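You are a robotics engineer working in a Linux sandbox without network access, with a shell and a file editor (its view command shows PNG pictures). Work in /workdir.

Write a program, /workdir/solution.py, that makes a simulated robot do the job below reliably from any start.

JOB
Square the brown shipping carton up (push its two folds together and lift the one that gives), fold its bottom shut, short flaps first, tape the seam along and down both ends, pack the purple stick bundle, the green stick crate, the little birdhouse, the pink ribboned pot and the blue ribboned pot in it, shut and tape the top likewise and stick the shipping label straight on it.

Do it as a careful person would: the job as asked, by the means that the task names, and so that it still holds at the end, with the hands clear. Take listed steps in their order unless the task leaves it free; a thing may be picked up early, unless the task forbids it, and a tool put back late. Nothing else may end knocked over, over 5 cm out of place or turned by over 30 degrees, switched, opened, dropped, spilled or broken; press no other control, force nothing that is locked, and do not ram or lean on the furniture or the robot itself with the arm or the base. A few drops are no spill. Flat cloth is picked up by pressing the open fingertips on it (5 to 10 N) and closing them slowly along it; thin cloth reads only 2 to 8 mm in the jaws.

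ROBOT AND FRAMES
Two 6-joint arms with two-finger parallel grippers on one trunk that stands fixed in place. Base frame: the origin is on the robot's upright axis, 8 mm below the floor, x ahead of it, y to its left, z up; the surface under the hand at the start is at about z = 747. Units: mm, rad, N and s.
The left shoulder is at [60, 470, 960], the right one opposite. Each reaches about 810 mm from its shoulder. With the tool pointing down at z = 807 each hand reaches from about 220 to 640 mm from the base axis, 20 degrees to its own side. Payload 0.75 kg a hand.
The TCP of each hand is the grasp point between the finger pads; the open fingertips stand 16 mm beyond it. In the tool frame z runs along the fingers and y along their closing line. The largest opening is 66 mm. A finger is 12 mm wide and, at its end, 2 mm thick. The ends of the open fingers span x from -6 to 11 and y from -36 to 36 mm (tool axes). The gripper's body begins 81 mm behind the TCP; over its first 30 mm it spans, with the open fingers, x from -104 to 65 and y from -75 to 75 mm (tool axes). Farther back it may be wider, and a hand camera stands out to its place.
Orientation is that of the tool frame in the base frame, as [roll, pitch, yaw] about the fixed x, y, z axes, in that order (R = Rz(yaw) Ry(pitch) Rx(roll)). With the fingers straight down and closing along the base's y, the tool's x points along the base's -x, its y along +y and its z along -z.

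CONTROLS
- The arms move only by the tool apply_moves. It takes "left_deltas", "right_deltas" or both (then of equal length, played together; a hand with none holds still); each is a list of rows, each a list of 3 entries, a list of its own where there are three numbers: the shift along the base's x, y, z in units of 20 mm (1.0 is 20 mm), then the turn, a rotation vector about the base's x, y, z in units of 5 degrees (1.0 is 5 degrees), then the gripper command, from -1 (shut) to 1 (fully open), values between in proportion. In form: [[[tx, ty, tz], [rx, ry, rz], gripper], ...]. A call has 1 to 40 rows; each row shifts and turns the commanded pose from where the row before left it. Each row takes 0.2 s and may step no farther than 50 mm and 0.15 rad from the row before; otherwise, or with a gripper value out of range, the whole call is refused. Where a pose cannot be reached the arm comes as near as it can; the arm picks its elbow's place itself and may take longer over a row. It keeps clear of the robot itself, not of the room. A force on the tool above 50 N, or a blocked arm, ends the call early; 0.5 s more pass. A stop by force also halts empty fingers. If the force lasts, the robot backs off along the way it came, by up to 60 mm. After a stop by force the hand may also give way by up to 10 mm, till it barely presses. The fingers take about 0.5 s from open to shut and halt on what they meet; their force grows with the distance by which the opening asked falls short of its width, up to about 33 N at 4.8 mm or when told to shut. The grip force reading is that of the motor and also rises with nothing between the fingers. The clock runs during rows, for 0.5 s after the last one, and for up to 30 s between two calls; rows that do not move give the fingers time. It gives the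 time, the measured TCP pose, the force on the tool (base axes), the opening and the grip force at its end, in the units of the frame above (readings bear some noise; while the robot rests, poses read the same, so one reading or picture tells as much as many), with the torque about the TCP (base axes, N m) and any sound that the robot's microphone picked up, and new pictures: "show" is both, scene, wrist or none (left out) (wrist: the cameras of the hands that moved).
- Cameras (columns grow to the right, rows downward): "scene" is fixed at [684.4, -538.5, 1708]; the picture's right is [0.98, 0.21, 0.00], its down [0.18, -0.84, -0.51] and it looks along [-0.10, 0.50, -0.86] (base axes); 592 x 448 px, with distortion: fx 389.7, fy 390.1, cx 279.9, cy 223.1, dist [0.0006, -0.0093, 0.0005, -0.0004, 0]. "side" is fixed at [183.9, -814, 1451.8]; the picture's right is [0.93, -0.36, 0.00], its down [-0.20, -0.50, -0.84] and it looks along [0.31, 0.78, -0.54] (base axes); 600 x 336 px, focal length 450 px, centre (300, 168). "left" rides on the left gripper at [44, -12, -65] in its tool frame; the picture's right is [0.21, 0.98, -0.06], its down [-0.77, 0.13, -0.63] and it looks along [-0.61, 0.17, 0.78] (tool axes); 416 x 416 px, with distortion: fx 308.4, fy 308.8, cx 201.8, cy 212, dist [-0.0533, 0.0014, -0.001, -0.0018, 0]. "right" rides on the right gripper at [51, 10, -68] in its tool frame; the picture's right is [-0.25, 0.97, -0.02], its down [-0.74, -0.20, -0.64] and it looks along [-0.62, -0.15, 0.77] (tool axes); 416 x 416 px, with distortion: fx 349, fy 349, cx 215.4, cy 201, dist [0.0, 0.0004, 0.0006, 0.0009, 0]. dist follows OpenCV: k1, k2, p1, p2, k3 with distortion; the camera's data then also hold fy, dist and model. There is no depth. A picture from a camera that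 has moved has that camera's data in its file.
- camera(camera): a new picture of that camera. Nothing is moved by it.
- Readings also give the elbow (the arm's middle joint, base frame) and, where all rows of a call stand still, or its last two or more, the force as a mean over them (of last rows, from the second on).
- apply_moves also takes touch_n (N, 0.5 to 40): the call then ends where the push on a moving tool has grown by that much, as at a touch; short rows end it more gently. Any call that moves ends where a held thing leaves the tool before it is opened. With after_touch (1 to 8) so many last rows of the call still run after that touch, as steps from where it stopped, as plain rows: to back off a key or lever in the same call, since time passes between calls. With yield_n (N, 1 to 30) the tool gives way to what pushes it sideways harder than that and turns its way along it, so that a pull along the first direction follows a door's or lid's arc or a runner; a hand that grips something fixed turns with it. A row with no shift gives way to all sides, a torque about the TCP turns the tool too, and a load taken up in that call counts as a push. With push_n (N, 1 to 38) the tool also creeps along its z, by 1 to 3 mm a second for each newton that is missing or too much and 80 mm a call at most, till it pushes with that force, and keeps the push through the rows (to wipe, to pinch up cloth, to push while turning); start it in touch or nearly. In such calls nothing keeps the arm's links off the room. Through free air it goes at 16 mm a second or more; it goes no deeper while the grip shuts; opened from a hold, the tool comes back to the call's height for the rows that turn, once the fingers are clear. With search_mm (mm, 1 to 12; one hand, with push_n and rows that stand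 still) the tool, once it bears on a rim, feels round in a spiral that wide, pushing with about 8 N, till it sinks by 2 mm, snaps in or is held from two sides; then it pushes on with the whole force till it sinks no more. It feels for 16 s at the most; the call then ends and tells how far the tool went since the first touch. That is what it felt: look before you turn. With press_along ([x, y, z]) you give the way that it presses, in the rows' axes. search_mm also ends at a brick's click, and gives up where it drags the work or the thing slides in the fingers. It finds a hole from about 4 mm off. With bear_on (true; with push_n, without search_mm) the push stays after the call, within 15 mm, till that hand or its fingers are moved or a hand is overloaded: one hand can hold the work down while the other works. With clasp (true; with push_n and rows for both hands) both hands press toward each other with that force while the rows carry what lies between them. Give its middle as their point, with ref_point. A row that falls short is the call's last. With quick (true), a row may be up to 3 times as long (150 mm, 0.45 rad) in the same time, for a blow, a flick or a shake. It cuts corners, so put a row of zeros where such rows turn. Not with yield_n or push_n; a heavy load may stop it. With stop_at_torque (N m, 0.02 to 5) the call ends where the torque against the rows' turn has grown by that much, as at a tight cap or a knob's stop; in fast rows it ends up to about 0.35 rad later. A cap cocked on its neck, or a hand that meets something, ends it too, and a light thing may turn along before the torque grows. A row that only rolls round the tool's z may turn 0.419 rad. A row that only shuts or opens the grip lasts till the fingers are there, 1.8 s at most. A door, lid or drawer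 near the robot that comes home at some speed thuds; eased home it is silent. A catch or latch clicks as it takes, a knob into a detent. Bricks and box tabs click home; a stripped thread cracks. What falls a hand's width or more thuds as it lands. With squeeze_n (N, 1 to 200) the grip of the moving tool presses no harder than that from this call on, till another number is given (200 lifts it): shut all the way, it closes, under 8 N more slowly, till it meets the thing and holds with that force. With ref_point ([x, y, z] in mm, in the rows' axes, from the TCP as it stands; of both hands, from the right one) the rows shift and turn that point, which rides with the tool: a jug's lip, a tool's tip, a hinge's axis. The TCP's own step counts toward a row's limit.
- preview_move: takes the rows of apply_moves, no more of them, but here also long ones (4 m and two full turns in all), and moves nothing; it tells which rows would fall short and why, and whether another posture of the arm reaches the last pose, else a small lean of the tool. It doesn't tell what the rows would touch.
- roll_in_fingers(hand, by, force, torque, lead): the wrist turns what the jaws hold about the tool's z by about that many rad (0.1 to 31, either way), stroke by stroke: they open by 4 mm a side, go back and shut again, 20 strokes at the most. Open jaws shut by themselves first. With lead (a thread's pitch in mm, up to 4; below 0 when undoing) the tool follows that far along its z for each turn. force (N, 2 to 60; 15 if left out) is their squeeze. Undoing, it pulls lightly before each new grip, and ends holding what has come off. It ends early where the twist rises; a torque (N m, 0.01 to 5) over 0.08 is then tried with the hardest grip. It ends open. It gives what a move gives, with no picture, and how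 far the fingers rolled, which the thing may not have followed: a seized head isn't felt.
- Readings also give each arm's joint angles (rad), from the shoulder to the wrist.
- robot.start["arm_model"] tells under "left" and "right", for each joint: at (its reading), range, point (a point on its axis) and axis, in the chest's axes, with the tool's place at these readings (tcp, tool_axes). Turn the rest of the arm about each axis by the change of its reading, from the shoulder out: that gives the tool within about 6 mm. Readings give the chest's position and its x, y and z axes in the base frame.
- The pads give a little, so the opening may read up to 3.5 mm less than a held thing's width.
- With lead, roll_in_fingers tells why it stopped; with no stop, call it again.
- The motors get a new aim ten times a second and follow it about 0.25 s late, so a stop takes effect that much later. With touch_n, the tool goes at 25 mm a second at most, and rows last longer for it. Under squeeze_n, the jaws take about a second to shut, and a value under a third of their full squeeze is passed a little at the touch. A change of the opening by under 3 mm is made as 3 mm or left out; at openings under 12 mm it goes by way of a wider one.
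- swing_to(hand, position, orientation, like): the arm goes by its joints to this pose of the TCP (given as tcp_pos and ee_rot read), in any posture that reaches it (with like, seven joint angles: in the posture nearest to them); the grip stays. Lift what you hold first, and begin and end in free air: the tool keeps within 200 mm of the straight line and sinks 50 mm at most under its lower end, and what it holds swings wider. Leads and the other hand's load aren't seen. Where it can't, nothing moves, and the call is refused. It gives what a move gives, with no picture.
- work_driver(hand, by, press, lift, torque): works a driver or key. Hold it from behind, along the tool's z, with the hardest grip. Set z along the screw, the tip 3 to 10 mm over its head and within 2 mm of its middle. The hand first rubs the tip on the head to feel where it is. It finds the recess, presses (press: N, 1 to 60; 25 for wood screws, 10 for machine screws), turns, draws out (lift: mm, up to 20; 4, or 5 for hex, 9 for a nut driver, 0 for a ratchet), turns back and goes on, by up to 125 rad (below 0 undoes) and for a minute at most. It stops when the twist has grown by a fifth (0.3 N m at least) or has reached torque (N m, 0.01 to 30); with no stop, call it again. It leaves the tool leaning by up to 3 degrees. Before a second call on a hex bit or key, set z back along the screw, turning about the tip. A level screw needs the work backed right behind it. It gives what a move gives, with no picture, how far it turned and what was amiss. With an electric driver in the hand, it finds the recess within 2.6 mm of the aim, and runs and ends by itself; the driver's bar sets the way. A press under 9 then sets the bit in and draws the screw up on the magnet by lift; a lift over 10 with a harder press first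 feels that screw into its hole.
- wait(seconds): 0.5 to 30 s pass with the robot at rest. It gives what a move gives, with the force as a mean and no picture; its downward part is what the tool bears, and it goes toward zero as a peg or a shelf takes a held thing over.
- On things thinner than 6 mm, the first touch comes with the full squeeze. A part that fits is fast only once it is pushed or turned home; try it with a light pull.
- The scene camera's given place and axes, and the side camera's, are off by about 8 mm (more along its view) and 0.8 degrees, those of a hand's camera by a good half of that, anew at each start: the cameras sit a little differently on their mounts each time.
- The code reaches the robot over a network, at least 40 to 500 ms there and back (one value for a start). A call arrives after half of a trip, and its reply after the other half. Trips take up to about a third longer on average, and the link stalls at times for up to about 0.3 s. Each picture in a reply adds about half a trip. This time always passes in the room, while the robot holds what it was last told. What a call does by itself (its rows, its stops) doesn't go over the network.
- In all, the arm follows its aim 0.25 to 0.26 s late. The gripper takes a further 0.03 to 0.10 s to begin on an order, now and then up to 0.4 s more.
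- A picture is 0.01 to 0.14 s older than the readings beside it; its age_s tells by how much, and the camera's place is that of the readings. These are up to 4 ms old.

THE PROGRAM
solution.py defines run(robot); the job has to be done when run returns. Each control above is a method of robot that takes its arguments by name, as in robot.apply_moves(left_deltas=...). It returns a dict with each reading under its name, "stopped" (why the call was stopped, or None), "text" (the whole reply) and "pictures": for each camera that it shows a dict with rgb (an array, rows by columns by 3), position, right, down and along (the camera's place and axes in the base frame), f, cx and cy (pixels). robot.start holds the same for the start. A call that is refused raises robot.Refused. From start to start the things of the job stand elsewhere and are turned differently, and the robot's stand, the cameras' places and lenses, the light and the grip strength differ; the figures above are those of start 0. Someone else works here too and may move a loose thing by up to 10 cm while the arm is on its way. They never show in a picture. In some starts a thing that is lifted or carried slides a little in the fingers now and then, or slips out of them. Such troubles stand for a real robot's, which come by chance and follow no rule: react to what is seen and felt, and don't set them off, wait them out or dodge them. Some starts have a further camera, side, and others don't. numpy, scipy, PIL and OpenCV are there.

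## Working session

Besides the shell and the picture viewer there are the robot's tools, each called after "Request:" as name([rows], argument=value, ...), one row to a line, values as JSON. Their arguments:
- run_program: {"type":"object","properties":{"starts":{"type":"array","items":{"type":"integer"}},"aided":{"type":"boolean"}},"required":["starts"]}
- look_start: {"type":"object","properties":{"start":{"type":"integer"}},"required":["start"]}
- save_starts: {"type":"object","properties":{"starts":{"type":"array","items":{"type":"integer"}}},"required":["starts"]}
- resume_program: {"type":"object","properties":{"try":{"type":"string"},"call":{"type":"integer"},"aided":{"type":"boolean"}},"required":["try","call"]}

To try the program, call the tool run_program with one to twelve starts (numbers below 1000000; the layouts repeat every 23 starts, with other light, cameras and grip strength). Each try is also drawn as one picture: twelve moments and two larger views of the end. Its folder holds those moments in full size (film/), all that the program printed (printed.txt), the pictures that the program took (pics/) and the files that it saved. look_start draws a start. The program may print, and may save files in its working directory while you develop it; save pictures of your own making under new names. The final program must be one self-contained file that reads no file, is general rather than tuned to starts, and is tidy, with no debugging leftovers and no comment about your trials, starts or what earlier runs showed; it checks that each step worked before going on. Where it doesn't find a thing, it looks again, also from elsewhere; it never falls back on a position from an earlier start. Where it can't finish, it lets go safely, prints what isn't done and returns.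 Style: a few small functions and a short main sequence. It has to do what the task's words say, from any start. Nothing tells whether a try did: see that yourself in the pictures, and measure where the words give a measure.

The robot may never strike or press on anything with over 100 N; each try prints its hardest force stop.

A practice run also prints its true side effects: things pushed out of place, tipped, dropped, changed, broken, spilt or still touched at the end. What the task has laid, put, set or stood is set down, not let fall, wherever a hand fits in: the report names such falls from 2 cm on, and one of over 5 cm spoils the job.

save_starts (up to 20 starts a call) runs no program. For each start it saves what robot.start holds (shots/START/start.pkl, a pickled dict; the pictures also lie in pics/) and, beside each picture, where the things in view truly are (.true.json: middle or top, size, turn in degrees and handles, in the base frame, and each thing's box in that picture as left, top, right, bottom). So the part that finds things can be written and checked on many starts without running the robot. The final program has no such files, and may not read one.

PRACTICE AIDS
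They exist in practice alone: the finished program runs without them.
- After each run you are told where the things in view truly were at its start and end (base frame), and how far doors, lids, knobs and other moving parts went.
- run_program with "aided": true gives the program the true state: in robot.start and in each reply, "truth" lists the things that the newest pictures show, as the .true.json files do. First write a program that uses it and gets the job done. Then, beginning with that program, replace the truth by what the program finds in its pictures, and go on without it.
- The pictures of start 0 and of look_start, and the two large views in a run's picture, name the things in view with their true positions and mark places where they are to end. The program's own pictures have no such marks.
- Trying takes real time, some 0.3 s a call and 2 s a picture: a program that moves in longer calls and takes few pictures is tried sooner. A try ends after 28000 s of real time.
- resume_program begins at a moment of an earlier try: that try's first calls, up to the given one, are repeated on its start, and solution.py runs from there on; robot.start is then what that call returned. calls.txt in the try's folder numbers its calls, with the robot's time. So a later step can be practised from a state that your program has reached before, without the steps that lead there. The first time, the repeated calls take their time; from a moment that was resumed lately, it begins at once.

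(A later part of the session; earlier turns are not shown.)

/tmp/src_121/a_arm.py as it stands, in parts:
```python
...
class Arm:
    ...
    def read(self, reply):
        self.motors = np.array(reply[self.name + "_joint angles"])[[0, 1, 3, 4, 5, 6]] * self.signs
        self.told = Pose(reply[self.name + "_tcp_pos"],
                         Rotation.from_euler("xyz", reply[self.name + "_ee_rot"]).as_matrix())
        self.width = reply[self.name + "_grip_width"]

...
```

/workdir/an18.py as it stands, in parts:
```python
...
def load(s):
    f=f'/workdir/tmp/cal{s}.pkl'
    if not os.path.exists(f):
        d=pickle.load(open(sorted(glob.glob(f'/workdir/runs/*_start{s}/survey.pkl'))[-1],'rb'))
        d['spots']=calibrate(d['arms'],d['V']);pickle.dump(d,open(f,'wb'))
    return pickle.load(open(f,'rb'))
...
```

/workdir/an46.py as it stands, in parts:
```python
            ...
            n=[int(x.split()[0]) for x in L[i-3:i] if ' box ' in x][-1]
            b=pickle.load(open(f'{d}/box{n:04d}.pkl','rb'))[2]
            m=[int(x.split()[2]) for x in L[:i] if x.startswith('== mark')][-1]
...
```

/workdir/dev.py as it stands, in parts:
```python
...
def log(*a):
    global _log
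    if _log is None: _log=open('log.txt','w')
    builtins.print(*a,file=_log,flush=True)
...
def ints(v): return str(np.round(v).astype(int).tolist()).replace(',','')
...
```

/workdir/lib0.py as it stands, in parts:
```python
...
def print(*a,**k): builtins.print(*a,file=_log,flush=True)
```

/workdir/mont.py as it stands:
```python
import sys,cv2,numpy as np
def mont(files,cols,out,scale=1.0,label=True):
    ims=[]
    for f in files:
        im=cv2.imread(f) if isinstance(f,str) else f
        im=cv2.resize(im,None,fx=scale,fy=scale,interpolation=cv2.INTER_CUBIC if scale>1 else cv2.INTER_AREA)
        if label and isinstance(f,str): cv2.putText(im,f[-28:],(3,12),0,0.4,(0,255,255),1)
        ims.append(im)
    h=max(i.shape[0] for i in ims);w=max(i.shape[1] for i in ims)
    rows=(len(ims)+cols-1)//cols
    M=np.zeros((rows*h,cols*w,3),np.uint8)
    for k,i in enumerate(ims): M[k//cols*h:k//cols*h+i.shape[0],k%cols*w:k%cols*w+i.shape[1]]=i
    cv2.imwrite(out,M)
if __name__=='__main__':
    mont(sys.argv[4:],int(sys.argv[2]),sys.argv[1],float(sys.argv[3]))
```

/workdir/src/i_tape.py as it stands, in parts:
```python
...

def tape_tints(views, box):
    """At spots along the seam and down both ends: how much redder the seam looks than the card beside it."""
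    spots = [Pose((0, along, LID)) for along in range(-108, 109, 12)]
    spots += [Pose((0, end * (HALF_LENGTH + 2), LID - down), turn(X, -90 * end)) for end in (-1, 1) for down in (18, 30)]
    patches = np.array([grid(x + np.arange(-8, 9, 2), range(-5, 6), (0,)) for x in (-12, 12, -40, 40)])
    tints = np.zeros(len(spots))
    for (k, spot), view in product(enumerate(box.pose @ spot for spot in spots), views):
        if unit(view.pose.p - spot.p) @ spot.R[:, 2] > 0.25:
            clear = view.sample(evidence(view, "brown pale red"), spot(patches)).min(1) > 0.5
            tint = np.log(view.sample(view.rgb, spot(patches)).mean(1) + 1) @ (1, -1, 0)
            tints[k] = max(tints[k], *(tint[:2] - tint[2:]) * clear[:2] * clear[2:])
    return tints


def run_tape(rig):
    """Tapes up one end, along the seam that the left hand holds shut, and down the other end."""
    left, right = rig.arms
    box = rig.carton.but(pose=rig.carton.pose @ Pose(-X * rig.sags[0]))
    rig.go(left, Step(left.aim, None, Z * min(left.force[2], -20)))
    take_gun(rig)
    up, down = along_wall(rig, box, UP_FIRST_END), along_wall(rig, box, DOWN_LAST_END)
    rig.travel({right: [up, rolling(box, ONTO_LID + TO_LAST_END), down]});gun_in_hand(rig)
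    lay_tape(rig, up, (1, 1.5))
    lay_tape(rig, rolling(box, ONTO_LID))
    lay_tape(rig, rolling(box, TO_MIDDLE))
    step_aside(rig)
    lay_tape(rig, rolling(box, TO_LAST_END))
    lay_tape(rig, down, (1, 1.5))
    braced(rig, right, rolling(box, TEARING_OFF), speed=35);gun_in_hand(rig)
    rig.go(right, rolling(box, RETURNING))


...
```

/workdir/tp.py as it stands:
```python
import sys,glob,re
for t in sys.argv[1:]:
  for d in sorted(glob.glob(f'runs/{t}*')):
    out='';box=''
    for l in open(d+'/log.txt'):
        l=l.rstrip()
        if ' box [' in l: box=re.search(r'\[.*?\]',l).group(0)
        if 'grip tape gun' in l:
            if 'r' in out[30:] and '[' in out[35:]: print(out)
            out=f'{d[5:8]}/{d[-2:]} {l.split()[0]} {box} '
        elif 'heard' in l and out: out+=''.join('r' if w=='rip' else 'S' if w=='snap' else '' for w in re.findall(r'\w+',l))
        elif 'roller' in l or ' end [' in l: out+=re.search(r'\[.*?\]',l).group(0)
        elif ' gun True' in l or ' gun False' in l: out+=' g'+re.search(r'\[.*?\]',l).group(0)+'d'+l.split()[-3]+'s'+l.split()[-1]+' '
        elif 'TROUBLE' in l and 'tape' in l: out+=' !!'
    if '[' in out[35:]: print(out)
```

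```bash
cd /workdir && python3 tp.py 115 | grep '/67' | cut -c1-200; cat src/d_camera.py src/e_sight.py
```

```text
115/67 395 [393 -34 879]  g[-1 -1 -5]d0s-1 rr[-3 -134 -8]rrrr[-7 -44 13]rr[-2 20 14]rrrrr[-8 155 8]rrr[-2 133 -46]S g[-1 1 -3]d-0s-1 
115/67 1026 [395 -46 796]  g[-1 0 -7]d-4s0 rr[-4 -133 -9][-6 -43 14] !!S
115/67 1075 [394 -49 796]  g[0 0 -5]d-2s-0 r[-1 -112 -3][-15 -45 -6] !!S
115/67 1210 [317 45 796]  g[4 1 -3]d1s0 rr[1 -135 -12]rrrrr[1 -45 17]rr[1 21 18]rrrr[1 155 5]rrr[4 137 -39]S g[3 2 -2]d-0s-1  !!


# ---------------------------------------------------------------- cameras and calibration

def nudge(values):
    """A small shift in mm and turn in degrees."""
    return Pose(values[:3], spin(np.radians(values[3:6])))


def lens(focal, centre):
    return np.vstack([np.column_stack([np.diag(focal), centre]), Z])


class Camera:
    """A hand's camera: its lens, its place on the tool and its colour cast."""

    def __init__(self, arm, picture):
        self.arm, self.zoom, self.grey = arm, 1.0, np.ones(3)
        self.mount = self.told = arm.told.inv @ Pose(picture["position"], axes(picture["along"], vec(*picture["right"])))
        self.focal = vec(picture["f"], picture.get("fy", picture["f"]))
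        self.centre = vec(picture["cx"], picture["cy"]) - 0.5
        self.size = picture["rgb"].shape[1::-1]
        K = lens(self.focal, self.centre)
        self.maps = cv2.initUndistortRectifyMap(K, vec(*picture.get("dist", [0] * 5)), None, K, self.size, cv2.CV_32FC1)


class View:
    """A picture, freed of distortion, with the joint angles at which it was taken."""

    def __init__(self, camera, picture):
        self.camera, self.motors, self.opening = camera, camera.arm.motors, round(camera.arm.width)
        self.rgb = cv2.remap(picture["rgb"], *camera.maps, cv2.INTER_CUBIC, borderMode=cv2.BORDER_REPLICATE)
        self.update()

    def update(self):
        self.pose = self.camera.arm.pose_at(self.motors) @ self.camera.mount
        self.focal = self.camera.focal * self.camera.zoom
        self.unproject = self.pose.R @ np.linalg.inv(lens(self.focal, self.camera.centre))

    def project(self, points):
        local = (points - self.pose.p) @ self.pose.R
        return local[..., :2] / np.maximum(local[..., 2:], 5) * self.focal + self.camera.centre

    def sample(self, picture, points):
        """A picture's values where it shows rows of points; zero outside it."""
        return cv2.remap(picture, self.project(points).astype(np.float32), None, cv2.INTER_LINEAR)


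def snap(rig, arm):
    rig.go(arm, None)
    return View(arm.camera, rig.robot.camera(camera=arm.name)["pictures"][arm.name])


def look(rig, arm, target, places, roll=0):
    """A list with a view of the target from the first of these places that the arm can take its camera to, if any."""
    ways = ([Step(Pose(place, axes(target - place, y=-X) @ turn(Z, 180 + arm.side * (roll + more))) @ arm.camera.mount.inv, arm.idle_grip)]
            for place in places for more in sorted(range(-150, 181, 30), key=abs))
    try:
        way = rig.choose(arm, ways, enough=20, least=12)
    except Trouble:
        return []
    rig.travel({arm: way})
    return [snap(rig, arm)]


def park(rig, *arms):
    rig.travel({arm: [Step(Pose((290, 430 * arm.side, 1080), DOWN), arm.idle_grip)] for arm in arms})


def matched(views):
    """Pairs of pixels that seem to show the same spot, and the views that they lie in."""
    sift, features = cv2.SIFT_create(700, contrastThreshold=0.02, enable_precise_upscale=True), []
    for k, view in enumerate(views):
        keys, looks = sift.detectAndCompute(view.rgb, None)
        if len(keys) > 10:
            features.append((k, np.array([key.pt for key in keys]), np.sqrt(looks / looks.sum(1, keepdims=True))))
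    pixels, owners = [], []
    for (a, at_a, looks_a), (b, at_b, looks_b) in combinations(features, 2):
        unlike = 1 - looks_a @ looks_b.T
        best, (first, second) = unlike.argmin(1), np.partition(unlike, 1, 1)[:, :2].T
        good = (first < 0.6 * second) & (unlike.argmin(0)[best] == np.arange(len(best)))
        good &= np.linalg.norm(at_a - at_b[best], axis=1) > 6
        pixels += zip(at_a[good], at_b[best[good]])
        owners += [(a, b)] * good.sum()
    return np.reshape(pixels, (-1, 2, 2)), np.reshape(owners, (-1, 2)).astype(int)


def crossing(views, pixels, owners):
    """Where the rays of matched pixels pass each other, and by how many pixels they miss."""
    eyes = np.array([view.pose.p for view in views])[owners]
    u, v = np.einsum("nkij,nkj->kni", np.array([view.unproject for view in views])[owners], np.insert(pixels, 2, 1, -1))
    between = eyes[:, 1] - eyes[:, 0]
    normal, across_u, across_v = np.cross(u, v), np.cross(between, u), np.cross(between, v)
    depth = (across_v * normal).sum(1) / (normal * normal).sum(1)
    miss = (normal * between).sum(1) / np.sqrt((across_u ** 2 + across_v ** 2).sum(1))
    return eyes[:, 0] + u * depth[:, None], miss * views[0].focal[0]


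# How far the joints' zeros, the shoulder's frame, the camera's mount and its focal length may be off.
DOUBT = vec(*np.radians([0.7, 0.6, 0.6, 2.5, 2.5, 2.5]), 1, 1, 1, 0.1, 0.1, 0.01, 3, 3, 4, 0.3, 0.3, 0.3, 0.01)


def calibrate(arms, views):
    """Fits both arms and their cameras so that all views agree; returns the spots that they show."""
    def misses(x, used):
        for arm, values in zip(arms, x.reshape(2, -1) * DOUBT):
            arm.offsets, arm.base = values[:6], nudge(values[6:]) + arm.mount
            arm.camera.mount, arm.camera.zoom = arm.camera.told @ nudge(values[12:]), 1 + values[18]
        for view in views:
            view.update()
        return crossing(views, pixels[used], owners[used])[1]

    def errors(x, used, within):
        miss = misses(x, used) * 3 / within
        return np.concatenate([0.6 * miss / np.hypot(1, miss), x])

    pixels, owners = matched(views)
    x, pair = np.zeros(2 * len(DOUBT)), owners @ (len(views), 1)
    for within in (45, 12, 4, 1.5):
        used = np.abs(misses(x, ...)) < within
        used &= np.bincount(pair, used)[pair] >= 6
        if used.sum() < 1000:
            raise Trouble("the hands' pictures have too little in common")
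        x = least_squares(errors, x, max_nfev=8, args=(used, within)).x
    misses(x, used);log('cal',used.sum(),len(used),'%.2f'%np.median(np.abs(misses(x,used))),*[np.degrees(a.offsets) for a in arms])
    return crossing(views, pixels[used], owners[used])[0]


# For the left arm, and mirrored for the right one: the camera's place, where it looks, and its roll.
SURVEY = [((300, 380, 1150), (330, 410, 740), 0), ((430, 270, 1130), (290, 270, 740), 90),
          ((420, 120, 1130), (300, 50, 740), 150), ((400, 80, 1150), (470, 170, 740), 30),
          ((380, 250, 1150), (470, 410, 740), -60), ((500, 330, 1130), (580, 360, 740), -30),
          ((300, 350, 1120), (430, 130, 740), 60), ((280, 330, 1120), (620, 130, 770), 100),
          ((450, 350, 1080), (700, 80, 790), -30), ((330, 60, 1150), (640, 40, 760), 0),
          ((400, -30, 1050), (720, 40, 810), 120), ((450, 150, 1000), (750, 30, 830), 180),
          ((300, 150, 980), (720, 40, 820), -120), ((480, 20, 1100), (700, 40, 790), -90),
          ((380, 230, 950), (720, 50, 810), 40)]


def survey(rig):
    """Views of the whole table from both hands, with their wrists in all manner of postures."""
    views = []
    park(rig, *rig.arms)
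    for arm in rig.arms:
        mirror = vec(1, arm.side, 1)
        for place, target, roll in SURVEY:
            views += look(rig, arm, mirror * target, [mirror * place], roll)
        park(rig, arm)
    return views


# ---------------------------------------------------------------- finding things

# Colours by the logarithms of red and of blue over green.
COLOURS = {"grey": (0, 0), "table": (-0.22, 0.13), "pale": (0.05, -0.15), "brown": (0.2, -0.3), "purple": (0.6, 0.75), "green": (-0.42, -0.7),
           "pink": (0.95, 0.47), "blue": (-0.75, 0.58), "red": (0.78, -0.05)}
SHADES = [*COLOURS, "white", "dark"]
CARDBOARD = "brown or pale, maybe purple green pink blue"


def balance(camera, views):
    """Takes a camera's grey from its own fingers, the only part of its pictures that is always dark."""
    pictures = np.array([view.rgb for view in views if view.camera is camera])
    brightest = pictures.max((0, 3))
    fingers = ndimage.binary_erosion(brightest < cv2.threshold(brightest, 0, 1, cv2.THRESH_OTSU)[0], iterations=5)
    camera.grey = pictures[:, fingers].mean((0, 1))


@lru_cache(64)
def classified(view):
    """Each pixel's place in the list of shades; the camera's own fingers count as dark."""
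    rgb = (cv2.GaussianBlur(view.rgb, (0, 0), 0.6) / view.camera.grey + 0.03).astype(np.float32)
    tint = np.log(rgb[..., ::2] / rgb[..., 1:2])
    nearest = np.argmin([((tint - colour) ** 2).sum(-1) for colour in COLOURS.values()], 0)
    dark = ndimage.binary_opening((nearest == 0) & (rgb[..., 1] < 1.9), iterations=2)
    white = cv2.morphologyEx(np.uint8((nearest <= 1) & (rgb[..., 0] > 2.6)), cv2.MORPH_CLOSE, np.ones((7, 7)))
    tool = view.camera.arm.pose_at(view.motors)
    fingers = silhouette(view, [tool(finger_points(view.opening, side)[:30]) for side in (1, -1)])
    return np.select([fingers > 0, white > 0, dark], [SHADES.index(shade) for shade in ("dark", "white", "dark")], nearest)


@lru_cache(64)
def evidence(view, colour):
    """From 1 where a pixel has one of these colours to -1 where not; the dark robot may hide anything."""
    sure = colour.partition("maybe")[0]
    votes = np.float32([1 if shade in sure else 0 if shade in colour + "dark" else -1 for shade in SHADES])
    return cv2.GaussianBlur(votes[classified(view)], (0, 0), 1.2)


def silhouette(view, parts):
    canvas = np.zeros(view.rgb.shape[:2], np.uint8)
    for part in parts:
        corners = (np.clip(view.project(part), -3000, 3000) * 16).astype(np.int32)
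        cv2.fillConvexPoly(canvas, cv2.convexHull(corners), 1, shift=4)
    return canvas


def support(views, colour, parts):
    """How many pixels speak for a body of these convex parts, less those that speak against it."""
    masks = [silhouette(view, parts) for view in views]
    return sum(cv2.mean(evidence(view, colour), mask)[0] * cv2.countNonZero(mask) for view, mask in zip(views, masks))


def likeness(views, colour, parts):
    """From 0 to 1: how well a body's outline fits the patch of its colour."""
    hits, misses = 0, 30
    for view in views:
        votes, inside = evidence(view, colour), silhouette(view, parts)
        around = cv2.dilate(inside, np.ones((21, 21))) > inside
        hits += votes[inside > 0].clip(0).sum()
        misses += votes[around].clip(0).sum() - votes[inside > 0].clip(None, 0).sum()
    return hits / (hits + misses)


def climb(score, start, steps, rounds=(1, -0.5, 0.3)):
    """The best values near the start; those with no step stay."""
    values, steps = np.array(start, float), np.diag(steps)[np.flatnonzero(steps)]
    for size in rounds:
        simplex = np.eye(len(steps) + 1)[:, 1:] * size
        values = values + minimize(lambda x: -score(values + x @ steps), simplex[0], method="Nelder-Mead",
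                                   options=dict(initial_simplex=simplex, xatol=abs(size) / 8, fatol=np.inf)).x @ steps
    return values


def level(x, y, z, yaw):
    return Pose((x, y, z), turn(Z, yaw))


def chart(views, colour, height):
    """Spots 5 mm apart on a level, and the mean evidence of a colour at each."""
    spots = grid(np.arange(100, 900, 5), np.arange(-700, 700, 5), (height,)).reshape(160, 280, 3)
    total, weights = np.zeros((160, 280)), 0.05
    for view in views:
        votes = view.sample(evidence(view, colour), spots)
        steepness = ((view.pose.p[2] - height) / np.linalg.norm(view.pose.p - spots, axis=-1)) ** 4
        total, weights = total + votes * steepness, weights + np.abs(votes) * steepness
    return spots, total / weights


def showing(views, point, most=8):
    """The views that show a point best."""
    return sorted(views, key=lambda view: (np.abs(view.project(point) / view.camera.size - 0.5).max() > 0.5,
                                           unit(point - view.pose.p)[2]))[:most]


def disc(x, y, z, radius):
    return Block(Pose((x, y, z)), (2 * radius, 2 * radius, 0), radius).outline(0)


def upright(*size, radius=0):
    return [Block(Pose(Z * size[2] / 2), size, radius)]


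# A thing's telling colour and the convex parts that have it, the turn that leaves them alike, its solid shape,
# the least and most width in the fingers, the height of its frame above the table, and its weight.
Thing = namedtuple("Thing", "colour parts symmetry blocks widths height kg", defaults=(None, 0, 0.03))
THINGS = {
    "flat carton": Thing("brown or pale", [np.vstack([grid(span, (cut - 289.5, -50), (1, 13)), grid(span, (119.5 - cut,), (1, 7))])
                                   for span, cut in (((-47, 47), 0), ((-134, 134), 4))], 180,
                         [Block(Pose((0, -85, 6)), (272, 412, 12))]),
    "tape gun": Thing("red or pink", [disc(36, 8.5, 24, 37.4), grid((-151, -25), (-28, -8), (-12, 12))], 360,
                      [Block(Pose((36, 8.5, 0)), (110, 110, 56), 55), Block(Pose((-88, -18, 0)), (126, 24, 30)),
                       Block(level(112, -33, 0, -32), (92, 36, 56), 12)], (16, 28), 29, 0.3),
    "label": Thing("white, maybe pale", [grid((-56, 56), (-37, 37), (0,))], 180,
                   [Block(Pose((10, 0, -38)), (130, 110, 76))], (-1, 6), 75),
    "purple stick bundle": Thing("purple", [grid((13 * end, 55 * end), (-15, 15), (1, 23)) for end in (1, -1)], 180,
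                                 upright(112, 30, 24), (20, 42)),
    "green stick crate": Thing("green", [grid((x, 36), (y, 22), (4, 31)) * (end, end, 1) for x, y in ((-36, 13), (27, -22))
                                         for end in (1, -1)], 180, upright(74, 48, 32), (40, 54)),
    "little birdhouse": Thing("green", [np.vstack([grid((0,), (-23, 23), (62,)), grid((x,), (-23, 23), (42,))])
                                        for x in (-23, 23)], 180, upright(50, 48, 62), (30, 56)),
    "pink ribboned pot": Thing("pink", [disc(0, 0, 57, 21)], 1, upright(50, 50, 61, radius=24), (40, 55)),
    "blue ribboned pot": Thing("blue", [disc(0, 0, 57, 21)], 1, upright(50, 50, 61, radius=24), (40, 55))}


# Where the carton is worked on; there the arms have the reach and the strength for it.
Places = namedtuple("Places", "upturned lying upright")


def solids(name, pose):
    return [Block(pose @ block.pose, 2 * block.half, block.radius) for block in THINGS[name].blocks]


def fit_thing(views, name, starts, climbing=0):
    """The pose of a thing near one of these that suits the views best, how well it fits and how plainly they show it."""
    def score(values):
        return support(seen, colour, [level(*values)(part) for part in parts])

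    colour, parts, symmetry = THINGS[name][:3]
    middle = np.mean(parts[0], 0)
    seen = showing(views, starts[0](middle))
    rough = max((climb(score, (*start.p, start.yaw), (8, 8, 0, 12), [2]) for start in starts), key=score)
    *place, yaw = climb(score, rough, (4, 4, climbing, 3))
    pose = level(*place, yaw - symmetry * np.round((yaw - starts[0].yaw) / symmetry))
    shown = sum(np.abs(view.sample(evidence(view, colour), pose([(parts[0] + middle) / 2]))).mean() for view in seen)
    return pose, likeness(seen, colour, [pose(part) for part in parts]), min(shown, 1)


def locate(views, name, guess, region, climbing=0):
    """The pose of a thing within a region, level with a guess and turned like it, and how well it fits there."""
    colour, parts, symmetry = THINGS[name][:3]
    middle = np.mean(parts[0], 0)
    spots, votes = chart(views, colour, guess(middle)[2])
    blur = np.ptp(np.vstack(parts)[:, :2], axis=0).min() / 15
    heat = ndimage.gaussian_filter(votes.clip(0), blur) - ndimage.gaussian_filter(votes.clip(0), 2 * blur)
    heat *= region.distance(spots) < 0
    peaks = (heat == ndimage.maximum_filter(heat, 7)) & (heat > max(0.5 * heat.max(), 0.05))
    groups = [[placed(middle, spot, turn(Z, yaw)) for yaw in guess.yaw + np.arange(0, symmetry, 36)]
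              for spot in spots[peaks][np.argsort(-heat[peaks])[:4]]]
    found = [fit_thing(views, name, starts, climbing) for starts in [[guess]] + groups if views]
    return max((one for one in found if region.distance(one[0].p) < 0), key=lambda one: one[1] * one[2], default=(guess, 0))[:2]


def remember(rig, name, pose):
    rig.things[name], rig.room[name] = pose, solids(name, pose)
    return pose


def overlook(rig, arm, target, bearing=0):
    """A list with a view of a target from above, from the arm's side or so many degrees round from there."""
    toward = turn(Z, -arm.side * bearing) @ unit((arm.mount - target) * (X + Y))
    return look(rig, arm, target, [target + toward * out + Z * up for out, up in ((110, 330), (190, 280), (260, 230))])


def glance(views, name, last):
    """The pose of a thing that has hardly moved, and how well it fits; a low view tells little of how far off a good is."""
    pose, fit, _ = fit_thing(views, name, [last], 2 * (name == "label"))
    ahead = unit(last(THINGS[name].parts[0]).mean(0) - views[0].pose.p) * (X + Y) * (name in GOODS)
    return pose + ahead * (ahead @ (last.p - pose.p)), fit * (apart(pose, last) < 15)


def see(rig, name, views=()):
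    """Finds a thing anew and notes its place; unless these views show it where it was, further ones are taken."""
    last, views = rig.things[name], list(views)
    if views:
        pose, fit = glance(views, name, last);seen_log(rig,name,pose,fit)
        if fit > 0.62:
            return remember(rig, name, pose)
    arm = min(rig.arms, key=lambda arm: (bool(arm.held) or arm.force.any(), np.linalg.norm(arm.mount - last.p)))
    for bearing in (0, 50, -50):
        views += overlook(rig, arm, last.p, bearing)
        pose, fit = locate(views, name, last, Block(last, (400, 400, 400), 200));seen_log(rig,name,pose,fit,'+')
        if fit > 0.62:
            return remember(rig, name, pose)
    raise Trouble(f"the {name} is not to be seen")


def strays(rig, views):
    """The goods whose colour these views show where there should be none of them."""
    def astray(view, colour):
        known = silhouette(view, [block.outline(-1, 1) for item in rig.things.items() for block in solids(*item)])
        return (evidence(view, colour)[cv2.dilate(known, np.ones((31, 31))) == 0] > 0.9).sum() > 400

    return [name for name in GOODS if name not in rig.packed and any(astray(view, THINGS[name].colour) for view in views)]


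def fit_carton(views, guess, loose):
    """The carton that fits the views best, and how well; `loose` tells if its shear and each upper flap may differ."""
    def carton(values):
        box = Carton(Pose(guess.pose.p + (*values[:2], 0), turn(Z, values[2]) @ guess.pose.R), guess.shear + values[3],
                     np.minimum(guess.upper + values[4:], np.maximum(guess.upper, 90)), guess.lower)
        return box.but(pose=box.pose + Z * (guess.wall(FRONT).p - box.wall(FRONT).p))

    def score(values):
        return support(views, CARDBOARD, carton(values).panels()) - 0.5 * values[4:] @ values[4:]

    rough = climb(score, np.zeros(8), (10, 10, 5, 6 * loose[0], 0, 0, 0, 0), (2, -1))
    box = carton(climb(score, rough, (3, 3, 1.5, *np.multiply(loose, (2, 8, 8, 8, 8)))))
    return box, likeness(views, CARDBOARD, box.panels())


def view_carton(rig, guess, arms):
    middle = guess.bulk()[0].pose.p
    drops = (40, 0, 80) if min(*guess.upper, *guess.lower) > 75 else (0, 40, 80)
    rig.carton, rig.room["carton"] = guess, guess.bulk()
    return [view for arm, (ahead, aside) in product(arms, ((120, 220), (-80, 250))) for view in look(
        rig, arm, middle, [middle + (ahead - drop, (aside + drop / 2) * arm.side, 300 - drop) for drop in drops])]


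def see_carton(rig, guess, arms, loose=(0, 1, 1, 1, 1), others=()):
    """Finds the carton near a guess, or near one of some others, and notes it; returns these hands' views of it."""
    views = view_carton(rig, guess, arms)
    box, fit = max((fit_carton(views, one, loose) for one in (guess, *others)), key=lambda option: option[1]);carton_log(rig,guess,box,fit,views)
    expect(fit > (0.85 if box.upper.min() < 75 else 0.75), "the carton does not stand as it should")
    rig.carton, rig.room["carton"] = box, box.bulk()
    return views


def reach_carton(rig, ways):
    """Brings hands to the start of their ways and makes sure that the carton is still where it was seen."""
    rig.travel(ways)
    views = [snap(rig, arm) for arm in ways];carton_log(rig,rig.carton,rig.carton,likeness(views, CARDBOARD, rig.carton.panels()),views,'near')
    expect(likeness(views, CARDBOARD, rig.carton.panels()) > 0.6, "the carton is not where it was")


def table_top(views, flat):
    """The space over the table, as a block whose middle lies in the table's surface."""
    spots, votes = chart(views, "table pale brown purple green pink blue red", flat.p[2])
    patches = ndimage.label(ndimage.binary_opening(ndimage.gaussian_filter(votes, 1) > 0, iterations=3))[0]
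    bare = (patches == np.bincount(patches[patches > 0]).argmax()) & (chart(views, "table", flat.p[2])[1] > 0)
    middle, size, yaw = cv2.minAreaRect(spots[ndimage.binary_opening(bare, iterations=2)][:, :2].astype(np.float32))
    return Block(level(*middle, flat.p[2], yaw), (*size, 300))


def leaning_board(views, spots, table):
    """The board with the folding instructions; most of the spots that the views have in common lie on it."""
    def board(values):
        return Block(level(*values) @ Pose((0, 0, 137), turn(Y, 30)), (10, 430, 310))

    start = (*np.median(spots[(spots[:, 2] > table + 30) & (spots[:, 0] > 600)], 0)[:2], table, 0)
    seen = showing(views, vec(*start[:3]), 14)
    return board(climb(lambda values: support(seen, "white grey pale brown", [board(values).outline(-1, -0.3)]), start, (20, 20, 0, 4)))


def take_stock(rig):
    """Calibrates the arms and finds everything on the table."""
    rig.room = {"table": [Block(Pose((500, 0, 735)), (2000, 2000, 200))], "board": [Block(Pose((900, 0, 735)), (520, 2000, 600))]}
    views = survey(rig)
    spots = calibrate(rig.arms, views);keep(rig,views,spots)
    chart_table(rig, views, spots)


def chart_table(rig, views, spots):
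    for arm in rig.arms:
        balance(arm.camera, views)
    ahead = Pose((430, 0, 740))
    flat, fit = locate(views, "flat carton", ahead, Block(ahead, (700, 1000, 300)), 4)
    expect(fit > 0.85, "the flat carton is not to be seen")
    rig.table, height = table_top(views, flat), flat.p[2]
    turrets = [Block(Pose(arm.mount - Z * 50), (190, 190, 180), 95) for arm in rig.arms]
    rig.room = {"table": [Block(Pose((500, 0, height - 50)), (2000, 2000, 100))],
                "stand": [Block(Pose((0, 0, 735)), (360, 1400, 200)), *turrets], "board": [leaning_board(views, spots, height)]}
    for name, thing in THINGS.items():
        pose, fit = locate(views, name, Pose(rig.table.pose.p + Z * thing.height), rig.table);seen_log(rig,name,pose,fit)
        remember(rig, name, pose)
        if fit < 0.7:
            see(rig, name)
    rig.places = Places(level(380, -28, height + FLAP_END, 33), Pose((400, -13, height + HALF_WIDTH + CARD / 2), turn(Y, -90)),
                        level(378, -48, height + LID, 44))
    rig.gun_home = rig.things["tape gun"]
```

```bash
cd /workdir && cat src/j_pack.py src/k_label.py src/l_clear.py src/m_main.py
```

```text
# ---------------------------------------------------------------- packing

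Berth = namedtuple("Berth", "arm tilt pose room points")
FLOOR = -RIM + CARD / 2


def berths(rig, box, name, gone):
    """Where in the carton a good could be set down, by which arm and with which tilt of the hand."""
    block, found = THINGS[name].blocks[0], []
    spots = grid(np.linspace(-48, 48, 9), np.linspace(-84, 84, 15), (FLOOR,))
    lining = box.but(pose=Pose()).lining()
    for arm, tilt in product(rig.arms, TILTS):
        leeway = access(rig, arm, name, rig.things[name], tilt, rig.blocks(arm, (name, "other arm", *gone))) + 7
        grip = holding(name, tilt)
        shape = np.vstack([block.outline(-0.5), grip(hand_points(2 * block.half[1] + 12))])
        lowest = shape[np.argsort(shape[:, 2])[:70]]
        for R in [turn(Z, yaw) for yaw in range(0, 360, 15)] if leeway > 2 else ():
            wrists = box.pose(spots + R @ grip(-Z * HAND)) + Z * 100 - arm.mount
            room = np.minimum((REACH - np.linalg.norm(wrists, axis=1)) * 0.7, leeway)
            room = np.minimum(room, clearance(spots[:, None] + shape @ R.T, lining))
            found += [Berth(arm, tilt, Pose(spots[k], R), room[k], spots[k] + lowest @ R.T)
                      for k in np.flatnonzero(room > 2)]
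    return found


def arranged(options, placed_last, gap, chance):
    """A berth for each good in turn such that all keep this gap, or None."""
    left = {}
    for name, spots in options.items():
        room = clearance(np.array([spot.points for spot in spots]), placed_last) if placed_last else [gap] * len(spots)
        left[name] = [spot for spot, space in zip(spots, room) if min(space, spot.room) >= gap]
        if not left[name]:
            return None
    if not left:
        return {}
    name = next(iter(left))
    spots = left.pop(name)
    for k in chance.permutation(len(spots))[:3 + len(left)]:
        rest = arranged(left, solids(name, spots[k].pose), gap, chance)
        if rest is not None:
            return {name: spots[k], **rest}
    return None


def stowage(rig, box):
    """The roomiest berths for the goods on the table, beside those that are packed."""
    names = [name for name in GOODS if name not in rig.packed]
    options = {name: berths(rig, box, name, names[:k]) for k, name in enumerate(names)}
    packed = [block for item in rig.packed.items() for block in solids(*item)]
    for gap in np.arange(12, 1, -0.5) if all(options.values()) else ():
        plan = arranged(options, packed, gap, np.random.default_rng(int(2 * gap)))
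        if plan is not None:
            log('stowage',gap,*[f'{b.arm.name[0]}{b.tilt}{ints([*b.pose.p[:2],b.pose.yaw])}' for b in plan.values()])
            return plan
    raise Trouble("the goods find no room in the carton")


def stow(rig, name, berth):
    arm = berth.arm
    pick_up(rig, arm, name, holds(name, berth.tilt))
    hoist(rig, arm)
    down = rig.carton.pose @ berth.pose @ holding(name, berth.tilt)
    above = down + Z * 185 + 40 * unit((arm.mount - down.p) * (X + Y))
    rig.travel({arm: [above, down + Z * 100, down]})
    clear = arm.aim
    rig.go(arm, down + Z * 100)
    rig.settle(arm)
    rig.go(arm, down + Z * 15, speed=80)
    rig.packed[name] = rig.carton.pose.inv @ lower(rig, arm, down, 12)
    rig.go(arm, down + Z * 100, clear, speed=80);stowed_log(rig,arm,name)


def spread_flaps(rig):
    """Bends the flaps outward, out of the hands' way."""
    for sides, slants in (((LEFT, RIGHT), SLANTS), ((BACK, FRONT), (38, 45))):
        if rig.carton.upper[list(sides)].max() > SPREAD + 15:
            bend_flaps(rig, sides, spreading, slants, SPREAD)


def pack(rig):
    spread_flaps(rig)
    for name in GOODS:
        if name not in rig.packed:
            see(rig, name)
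    for name, berth in stowage(rig, rig.carton).items():
        park(rig, rig.other(berth.arm))
        stow(rig, name, berth)
        see_carton(rig, rig.carton, rig.arms)


# ---------------------------------------------------------------- the label

PEELING = [(-5, 0, 8), (-20, 0, 20), (-45, 0, 40), (-70, 0, 120)]
LAYING = [(14, 0, 90), (14, 0, 55), (7, 0, 35), (3, 0, 20), (1, 0, 7)]
LEAVING = [(-28, 0, 12), (-28, 0, 60)]


def label_spot(rig):
    return rig.carton.pose @ level(-44, 0, LID, 90)


def label_hold(pitch, skew):
    """A hand that pinches the label's free end, about its middle; x leads to the other end."""
    return placed(TIP, vec(-39, 0, (pitch - 20) / 8), turn(Y, pitch) @ turn(Z, skew) @ axes(X, x=Y))


def dab(rig, spot, along, slants):
    """Presses the left fingertips on the label; returns the way off it."""
    way = rig.choose(rig.left, (pressing(spot(X * along), 40, 8, spot.yaw, *style) for style in product(slants, ROLLS)),
                     ("carton", "other arm"))
    rig.travel({rig.left: way})
    rig.go(rig.left, way[0], speed=50)
    return way[1]


def laying(spot, hold):
    """The ways to a spot and off it of a hand with this hold on the label; it comes in flat."""
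    flat = label_hold(20, np.degrees(np.arcsin(hold.R[1, 2])))
    return [[spot @ (flat + shift) for shift in shifts] for shifts in (LAYING, LEAVING)]


def peel_label(rig):
    right = rig.right
    grips = [label_hold(*style) for style in product((20, 27, 33, 38), (-12, -25))]
    pick_up(rig, right, "label", grips, PEELING)
    feeder = remember(rig, "label", rig.things["label"])
    right.cargo = right.hold.inv(grid((-39, 56), (-38, 38), (-40, 10)))
    rig.go(right, [right.goal + feeder.R @ shift for shift in PEELING], speed=40);log('   peeled',right.width,ints(np.degrees(np.arcsin(right.hold.R[1:,2]))))


def lay_label(rig):
    """Lays the label along the front flap with the right hand and presses it down with the left; returns its pose."""
    left, right = rig.arms
    park(rig, left)
    peel_label(rig)
    spot = label_spot(rig)
    lay, leave = laying(spot, right.hold)
    rig.travel({right: [lay, leave]})
    rig.go(right, lay, speed=40);probe(rig,'laid')
    right.unload()
    rig.go(left, dab(rig, spot, 38, (30, 15)))
    lift = dab(rig, spot, 3, (30, 15))
    rig.go(right, Step(right.goal + Z * 3, 9), None, None, leave, speed=30)
    park(rig, right)
    rig.go(left, lift)
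    return spot


def label_on_lid(rig):
    """The pose in which the label is seen on the front flap, or None."""
    flap = label_spot(rig)
    label, fit = locate(view_carton(rig, rig.carton, rig.arms), "label", flap, Block(flap, (240, 120, 50)));seen_log(rig,'label',label,fit);log('   on lid',ints((flap.inv@label).p),(flap.inv@label).yaw)
    park(rig, *rig.arms)
    return label if fit > 0.6 else None


def stick_label(rig):
    """Sticks the label on, unless it is there, presses its free end down and makes sure that it lies straight."""
    rig.go(rig.left, dab(rig, label_on_lid(rig) or lay_label(rig), -38, (45, 55, 30)))
    label = label_on_lid(rig)
    expect(label, "the label is not on the carton")
    expect(abs((label_spot(rig).inv @ label).yaw) < 10, "the label is not straight")


# ---------------------------------------------------------------- making room

SQUARING_SPOTS = grid((430, 450, 465), range(-40, 121, 20), (-12, -6, 0))


def swept(rig, ways, blocks=()):
    """The points low over the table that hands on these ways and these blocks take up."""
    points = np.vstack([step.to(hand_points(30)) for step in steps_of(ways) if step.to] + [block.filling() for block in blocks])
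    return points[points[:, 2] < rig.table.pose.p[2] + 80]


def passage(box, end):
    return [box.but(pose=pose).bulk()[0] for pose in carried(box, end)]


def squaring_space(rig, flat):
    return swept(rig, squaring(flat), solids("flat carton", flat) + passage(opened(flat), rig.places.upturned))


def turning_space(rig, start):
    upturned, (lying, toppled) = Carton(start, upper=SHUT), lying_down(rig)
    return swept(rig, toppling(upturned, toppled, 32), passage(upturned, toppled) + passage(lying, rig.places.upright))


def roomy(rig, arm, name, pose, hold):
    return rig.leeway(arm, reaching(name, pose, hold), rig.blocks(arm, (name, "other arm"))) > -2


def handy(rig, name, pose, doubt=0):
    """Tells whether a thing could be fetched from a pose in its turn; for a good, with the open carton at its place."""
    if name not in GOODS:
        return all(roomy(rig, rig.right, name, pose, GUN_GRIP @ Pose(R=turn(Z, skew))) for skew in (-doubt - 4, 0, doubt + 4))
    before = list(GOODS)[:list(GOODS).index(name) + 1]
    blocks = rig.blocks(rig.left, ("flat carton", "other arm", *before)) + Carton(rig.places.upright, 0, [SPREAD - 12] * 4, SHUT).bulk()
    return any(access(rig, arm, name, pose, tilt, blocks) > doubt * 0.8 - 3 for tilt, arm in product(TILTS[:5], rig.arms))


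def in_the_way(rig, space):
    return [name for name in (*GOODS, "tape gun") if clearance(space, rig.room[name]) < 12]


def free_spots(rig, name, near, space):
    """Poses for a thing on the table, the nearest first, clear of a space and of all other things; then tighter ones."""
    others = rig.blocks(rig.left, (name, "table", "other arm"))
    shifts = 70 * np.sinh(np.linspace(-2.45, 2.45, 41))
    moves = sorted(grid(shifts, shifts, shifts[8:33:2]), key=np.linalg.norm)
    for (gap, doubt), (*shift, arc) in product([(20, 6), (13, 1), (3, 0)], moves):
        pose = level(*near.p + (*shift, 0), near.yaw + 0.6 * arc)
        blocks = solids(name, pose)
        if (rig.table.distance(blocks[0].outline(0)).max() < -10
                and clearance(np.vstack([block.filling() for block in blocks]), others) > (22 if name in GOODS else 8)
                and clearance(space, blocks) > gap and handy(rig, name, pose, doubt)):
            yield pose


def put_back(rig, arm, near, space):
    """Sets down what a hand holds at the nearest free spot to a pose."""
    for spot in free_spots(rig, arm.held, near, space):
        if roomy(rig, arm, arm.held, spot, arm.hold):
            log('back',ints((spot.p-near.p)[:2]),round((spot@near.inv).yaw))
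            return set_down(rig, arm, spot)
    raise Trouble(f"the {arm.held} finds no room on the table")


def put_aside(rig, name, space):
    """Moves a thing to the nearest free spot; tells whether a hand could do that."""
    grips = [(arm, hold) for skew, tilt, arm in product(SKEWS, TILTS, rig.arms)
             for hold in holds(name, tilt, skew) if roomy(rig, arm, name, rig.things[name], hold)]
    for spot in free_spots(rig, name, rig.things[name], space) if grips else ():
        for arm in rig.arms:
            fitting = [hold for hand, hold in grips if hand is arm and roomy(rig, arm, name, spot, hold)]
            if fitting:
                log('aside',name,arm.name,ints(rig.things[name].p[:2]),'to',ints(spot.p[:2]),round(spot.yaw-rig.things[name].yaw))
                pick_up(rig, arm, name, fitting)
                hoist(rig, arm)
                set_down(rig, arm, spot)
                park(rig, arm)
                return True
    return False


def make_room(rig):
    """Moves aside what is in the way or hard to fetch, having chosen where the carton is to be squared."""
    def bother(flat):
        moves = sum(1 if name in GOODS else 2.5 for name in in_the_way(rig, squaring_space(rig, flat)))
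        return 150 * moves + apart(flat, rig.things["flat carton"])

    flat = rig.flat_place = min((level(x, y, rig.table.pose.p[2], yaw) for x, y, yaw in SQUARING_SPOTS), key=bother);log('flat to',ints(flat.p),round(flat.yaw))
    gun_path = Block(rig.places.upright @ Pose((0, -50, 8)), (60, 480, 40))
    space = needed = np.vstack([squaring_space(rig, flat), turning_space(rig, rig.places.upturned), gun_path.filling()])
    if "tape gun" in in_the_way(rig, squaring_space(rig, flat)) or not handy(rig, "tape gun", rig.things["tape gun"]):
        expect(put_aside(rig, "tape gun", squaring_space(rig, flat)), "the tape gun is in the way")
    for _ in range(9):
        awkward = [name for name in GOODS if name in in_the_way(rig, space) or not handy(rig, name, rig.things[name])]
        if not awkward:
            return
        if not any(put_aside(rig, name, space) for name in awkward):
            space = np.vstack([space, Block(rig.things[awkward[0]], (130, 130, 60)).filling()]);log('stuck',awkward)
    expect(all(clearance(needed, rig.room[name]) > -10 for name in GOODS), "the table is too crowded")


def drawing(rig, arm, spot, start, goal):
    """The way of a hand that bears on a spot of the carton and draws it from one pose to another."""
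    def way(slant, roll):
        bear, lift = pressing(start(spot), 50, 7, 120 * arm.side, slant, roll)
        return [bear, [carried_along(bear[-1], motion) for motion in motions], carried_along(lift, motions[-1])]

    motions = [start.toward(goal, part) @ start.inv for part in (0.5, 1)]
    return rig.choose(arm, (way(*style) for style in product((0, 15, 30), ROLLS)), ("flat carton", "carton", "table", "other arm"))


def slide_flat(rig, goal):
    """Draws the flat carton to a goal with the fingertips on it; where they slip, they take it by its folds."""
    def drawn(flat):
        return {arm: drawing(rig, arm, (30, 130 * arm.side - 85, 2 * CARD), flat, goal) for arm in rig.arms}

    def clasped(flat):
        rows = [(0, 12, (70, 70)), (0, 12, (-3, -7)), (4, 0, (-3, -7))]
        stops = [(flat, *row) for row in rows] + [(goal, *row) for row in rows[::-1]]
        ways = zip(rig.arms, zip(*(beside_folds(*stop) for stop in stops)))
        return {arm: rig.choose(arm, [way], ("flat carton", "table", "other arm")) for arm, way in ways}

    for plan in (drawn, drawn, clasped, clasped):
        if apart(rig.things["flat carton"], goal) < 12:
            return
        rig.move(approach(rig, "flat carton", plan), speed=50)
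        remember(rig, "flat carton", goal)
        see(rig, "flat carton", [view for arm in rig.arms for view in overlook(rig, arm, goal((0, 100 * arm.side - 85, 0)))])
    expect(apart(rig.things["flat carton"], goal) < 20, "the flat carton does not slide")


# ---------------------------------------------------------------- the job

def seal(rig):
    """Shuts and tapes the upper end of the carton; flaps that some tape holds shut are only taped anew."""
    if rig.carton.upper.min() > 75:
        step_aside(rig)
    else:
        fold_shut(rig)
    tape_seam(rig, rig.carton.bulk()[0].filling() if rig.packed else turning_space(rig, rig.carton.pose))


def tidy_up(rig):
    """Takes the hands away; if the carton has kept the gun from its own place, that is seen to first."""
    box = rig.carton
    if apart(rig.things["tape gun"], rig.gun_home) > 35:
        if clearance(box.bulk()[0].filling(), solids("tape gun", rig.gun_home)) < 20:
            rig.bound_for = box.but(pose=box.pose + Y * 110)
            way = drawing(rig, rig.left, Z * LID, box.pose, rig.bound_for.pose)
            reach_carton(rig, {rig.left: way})
            rig.go(rig.left, way, speed=50)
            see_carton(rig, rig.bound_for, rig.arms)
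        pick_up(rig, rig.right, "tape gun", holds("tape gun", 0)[1:])
        hoist(rig, rig.right)
        set_down(rig, rig.right, rig.gun_home)
    park(rig, *rig.arms)


JOB = [("finding the things", take_stock), ("making room", make_room), ("squaring the carton", square_up),
       ("standing it up", stand_up), ("shutting and taping its bottom", seal), ("turning it over", turn_over),
       ("packing it", pack), ("shutting and taping its top", seal), ("sticking the label on", stick_label),
       ("putting the gun back", tidy_up)]


def let_go(rig, arms):
    """Puts back what these hands hold and takes them clear of everything."""
    for arm in arms:
        with suppress(Trouble):
            if arm.held not in rig.things:
                arm.unload()
                rig.go(arm, Step(arm.aim, min(arm.width + 15, OPEN)), None)
            braced(rig, arm, arm.goal @ Pose(-Z * 30) + Z * 70, speed=60)
    for arm in reversed(arms):
        with suppress(Trouble):
            if arm.held:
                set_down(rig, arm, rig.things[arm.held])
            park(rig, arm)


def persist(rig, step, arms, tries=4):
    """Does a step; after a mishap these hands get clear, find the carton anew and try again."""
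    for attempt in range(1, tries + 1):
        try:
            expect(not any(arm.held for arm in arms), "a hand could not put its load down")
            if attempt > 1 and rig.carton:
                see_carton(rig, rig.carton, arms, (rig.carton.shear != 0, 1, 1, 1, 1), [rig.bound_for])
            return step(rig)
        except Trouble:
            trouble_log(rig)
            let_go(rig, arms)
            if attempt == tries:
                raise


def run(robot):
    rig = Rig(robot)
    for k, (_, step) in enumerate(JOB):
        try:
            persist(rig, step, rig.arms)
        except Trouble as trouble:
            print(f"Stopped, as {trouble}. Not done: {', '.join(what for what, _ in JOB[k:])}.")
            return
    print("The carton is packed, taped and labelled.")
```

```bash
cd /workdir && python3 - <<'E'
import glob,re,subprocess
fs=[]
for t in ('126_start70','125_start70','127_start70','130_start70','121_start71','121_start72','121_start73','121_start75'):
    L=open(f'runs/{t}/log.txt').read()
    n=int(re.search(r'(\d+) grip tape gun',L)[1])
    P=sorted((int(re.search(r'(\d+)_right',f)[1]),f) for f in glob.glob(f'runs/{t}/pics/*_right.png'))
    print(t,n,[p[0] for p in P][:6],len(P))
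E
ls runs/130_start70/pics | head -12
```

```text
126_start70 353 [391, 395, 409] 3
125_start70 351 [390, 395, 407] 3
127_start70 350 [391, 395, 409, 459] 4
130_start70 355 [391, 397, 412, 459, 475, 487] 7
121_start71 164 [0, 98, 105, 108, 116, 120] 83
121_start72 377 [0, 109, 112, 120, 124, 127] 68
121_start73 166 [0, 103, 107, 113, 117, 121] 70
121_start75 172 [0, 109, 114, 117, 121, 126] 83
391_right.json
391_right.png
397_right.json
397_right.png
412_right.json
412_right.png
414_scene.json
414_scene.png
416_scene.json
416_scene.png
418_scene.json
418_scene.png
```

```bash
cd /workdir && python3 mont.py tmp/m.png 4 0.8 runs/126_start70/pics/409_right.png runs/125_start70/pics/407_right.png runs/127_start70/pics/409_right.png runs/130_start70/pics/412_right.png
```

```text
(no output)
```

View /workdir/tmp/m.png

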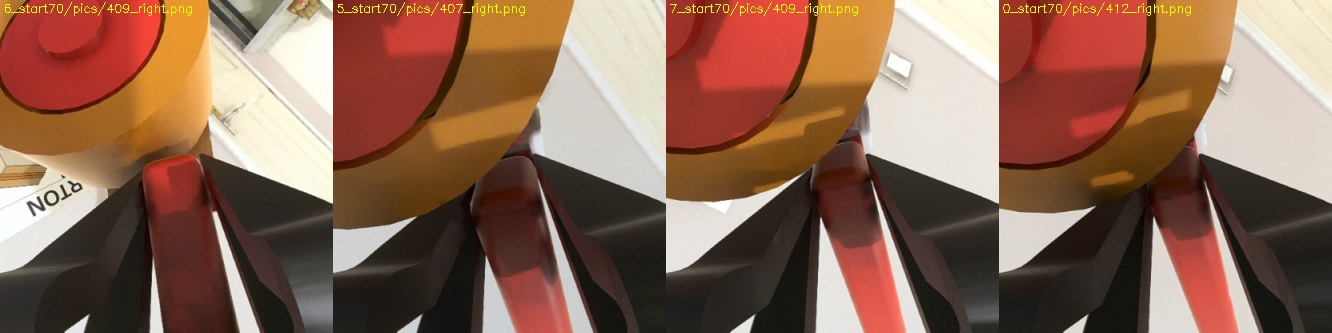

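```bash
cd /workdir && cat > an47.py <<'E'
from dev import *
import re,dev,inspect
src=open('src/i_tape.py').read().replace('(18, 30)','(7, 10, 13, 20, 30)')
exec(src[src.index('def tape_tints'):src.index('def run_tape')])
rows=[]
for d in sorted(glob.glob('runs/1[123]?_start*')):
    try:L=open(d+'/log.txt').read().split('\n')
    except: continue
    for i,l in enumerate(L):
        if l.startswith('tints'):
            n=[int(x.split()[0]) for x in L[i-3:i] if ' box ' in x][-1]
            views,guess,box=pickle.load(open(f'{d}/box{n:04d}.pkl','rb'))
            t=tape_tints(views,box)*100;rows.append(t)
            if t.min()<11: print(d[5:],n,int(t[:19].min()),ints(t[19:24]),ints(t[24:]))
print(len(rows))
E
python3 an47.py
```

```text
115_start67 1273 19 [0 0 0 0 0] [15 13 12 10 7]
115_start69 420 20 [23 23 23 22 22] [9 12 13 18 15]
121_start70 437 22 [22 22 21 21 20] [1 4 9 21 19]
121_start71 440 16 [10 4 1 0 0] [15 17 17 17 17]
121_start76 942 21 [14 12 12 10 10] [21 20 20 19 18]
121_start78 503 18 [20 20 19 19 18] [20 19 19 12 1]
121_start80 969 21 [16 13 12 11 11] [24 24 24 23 22]
44
```

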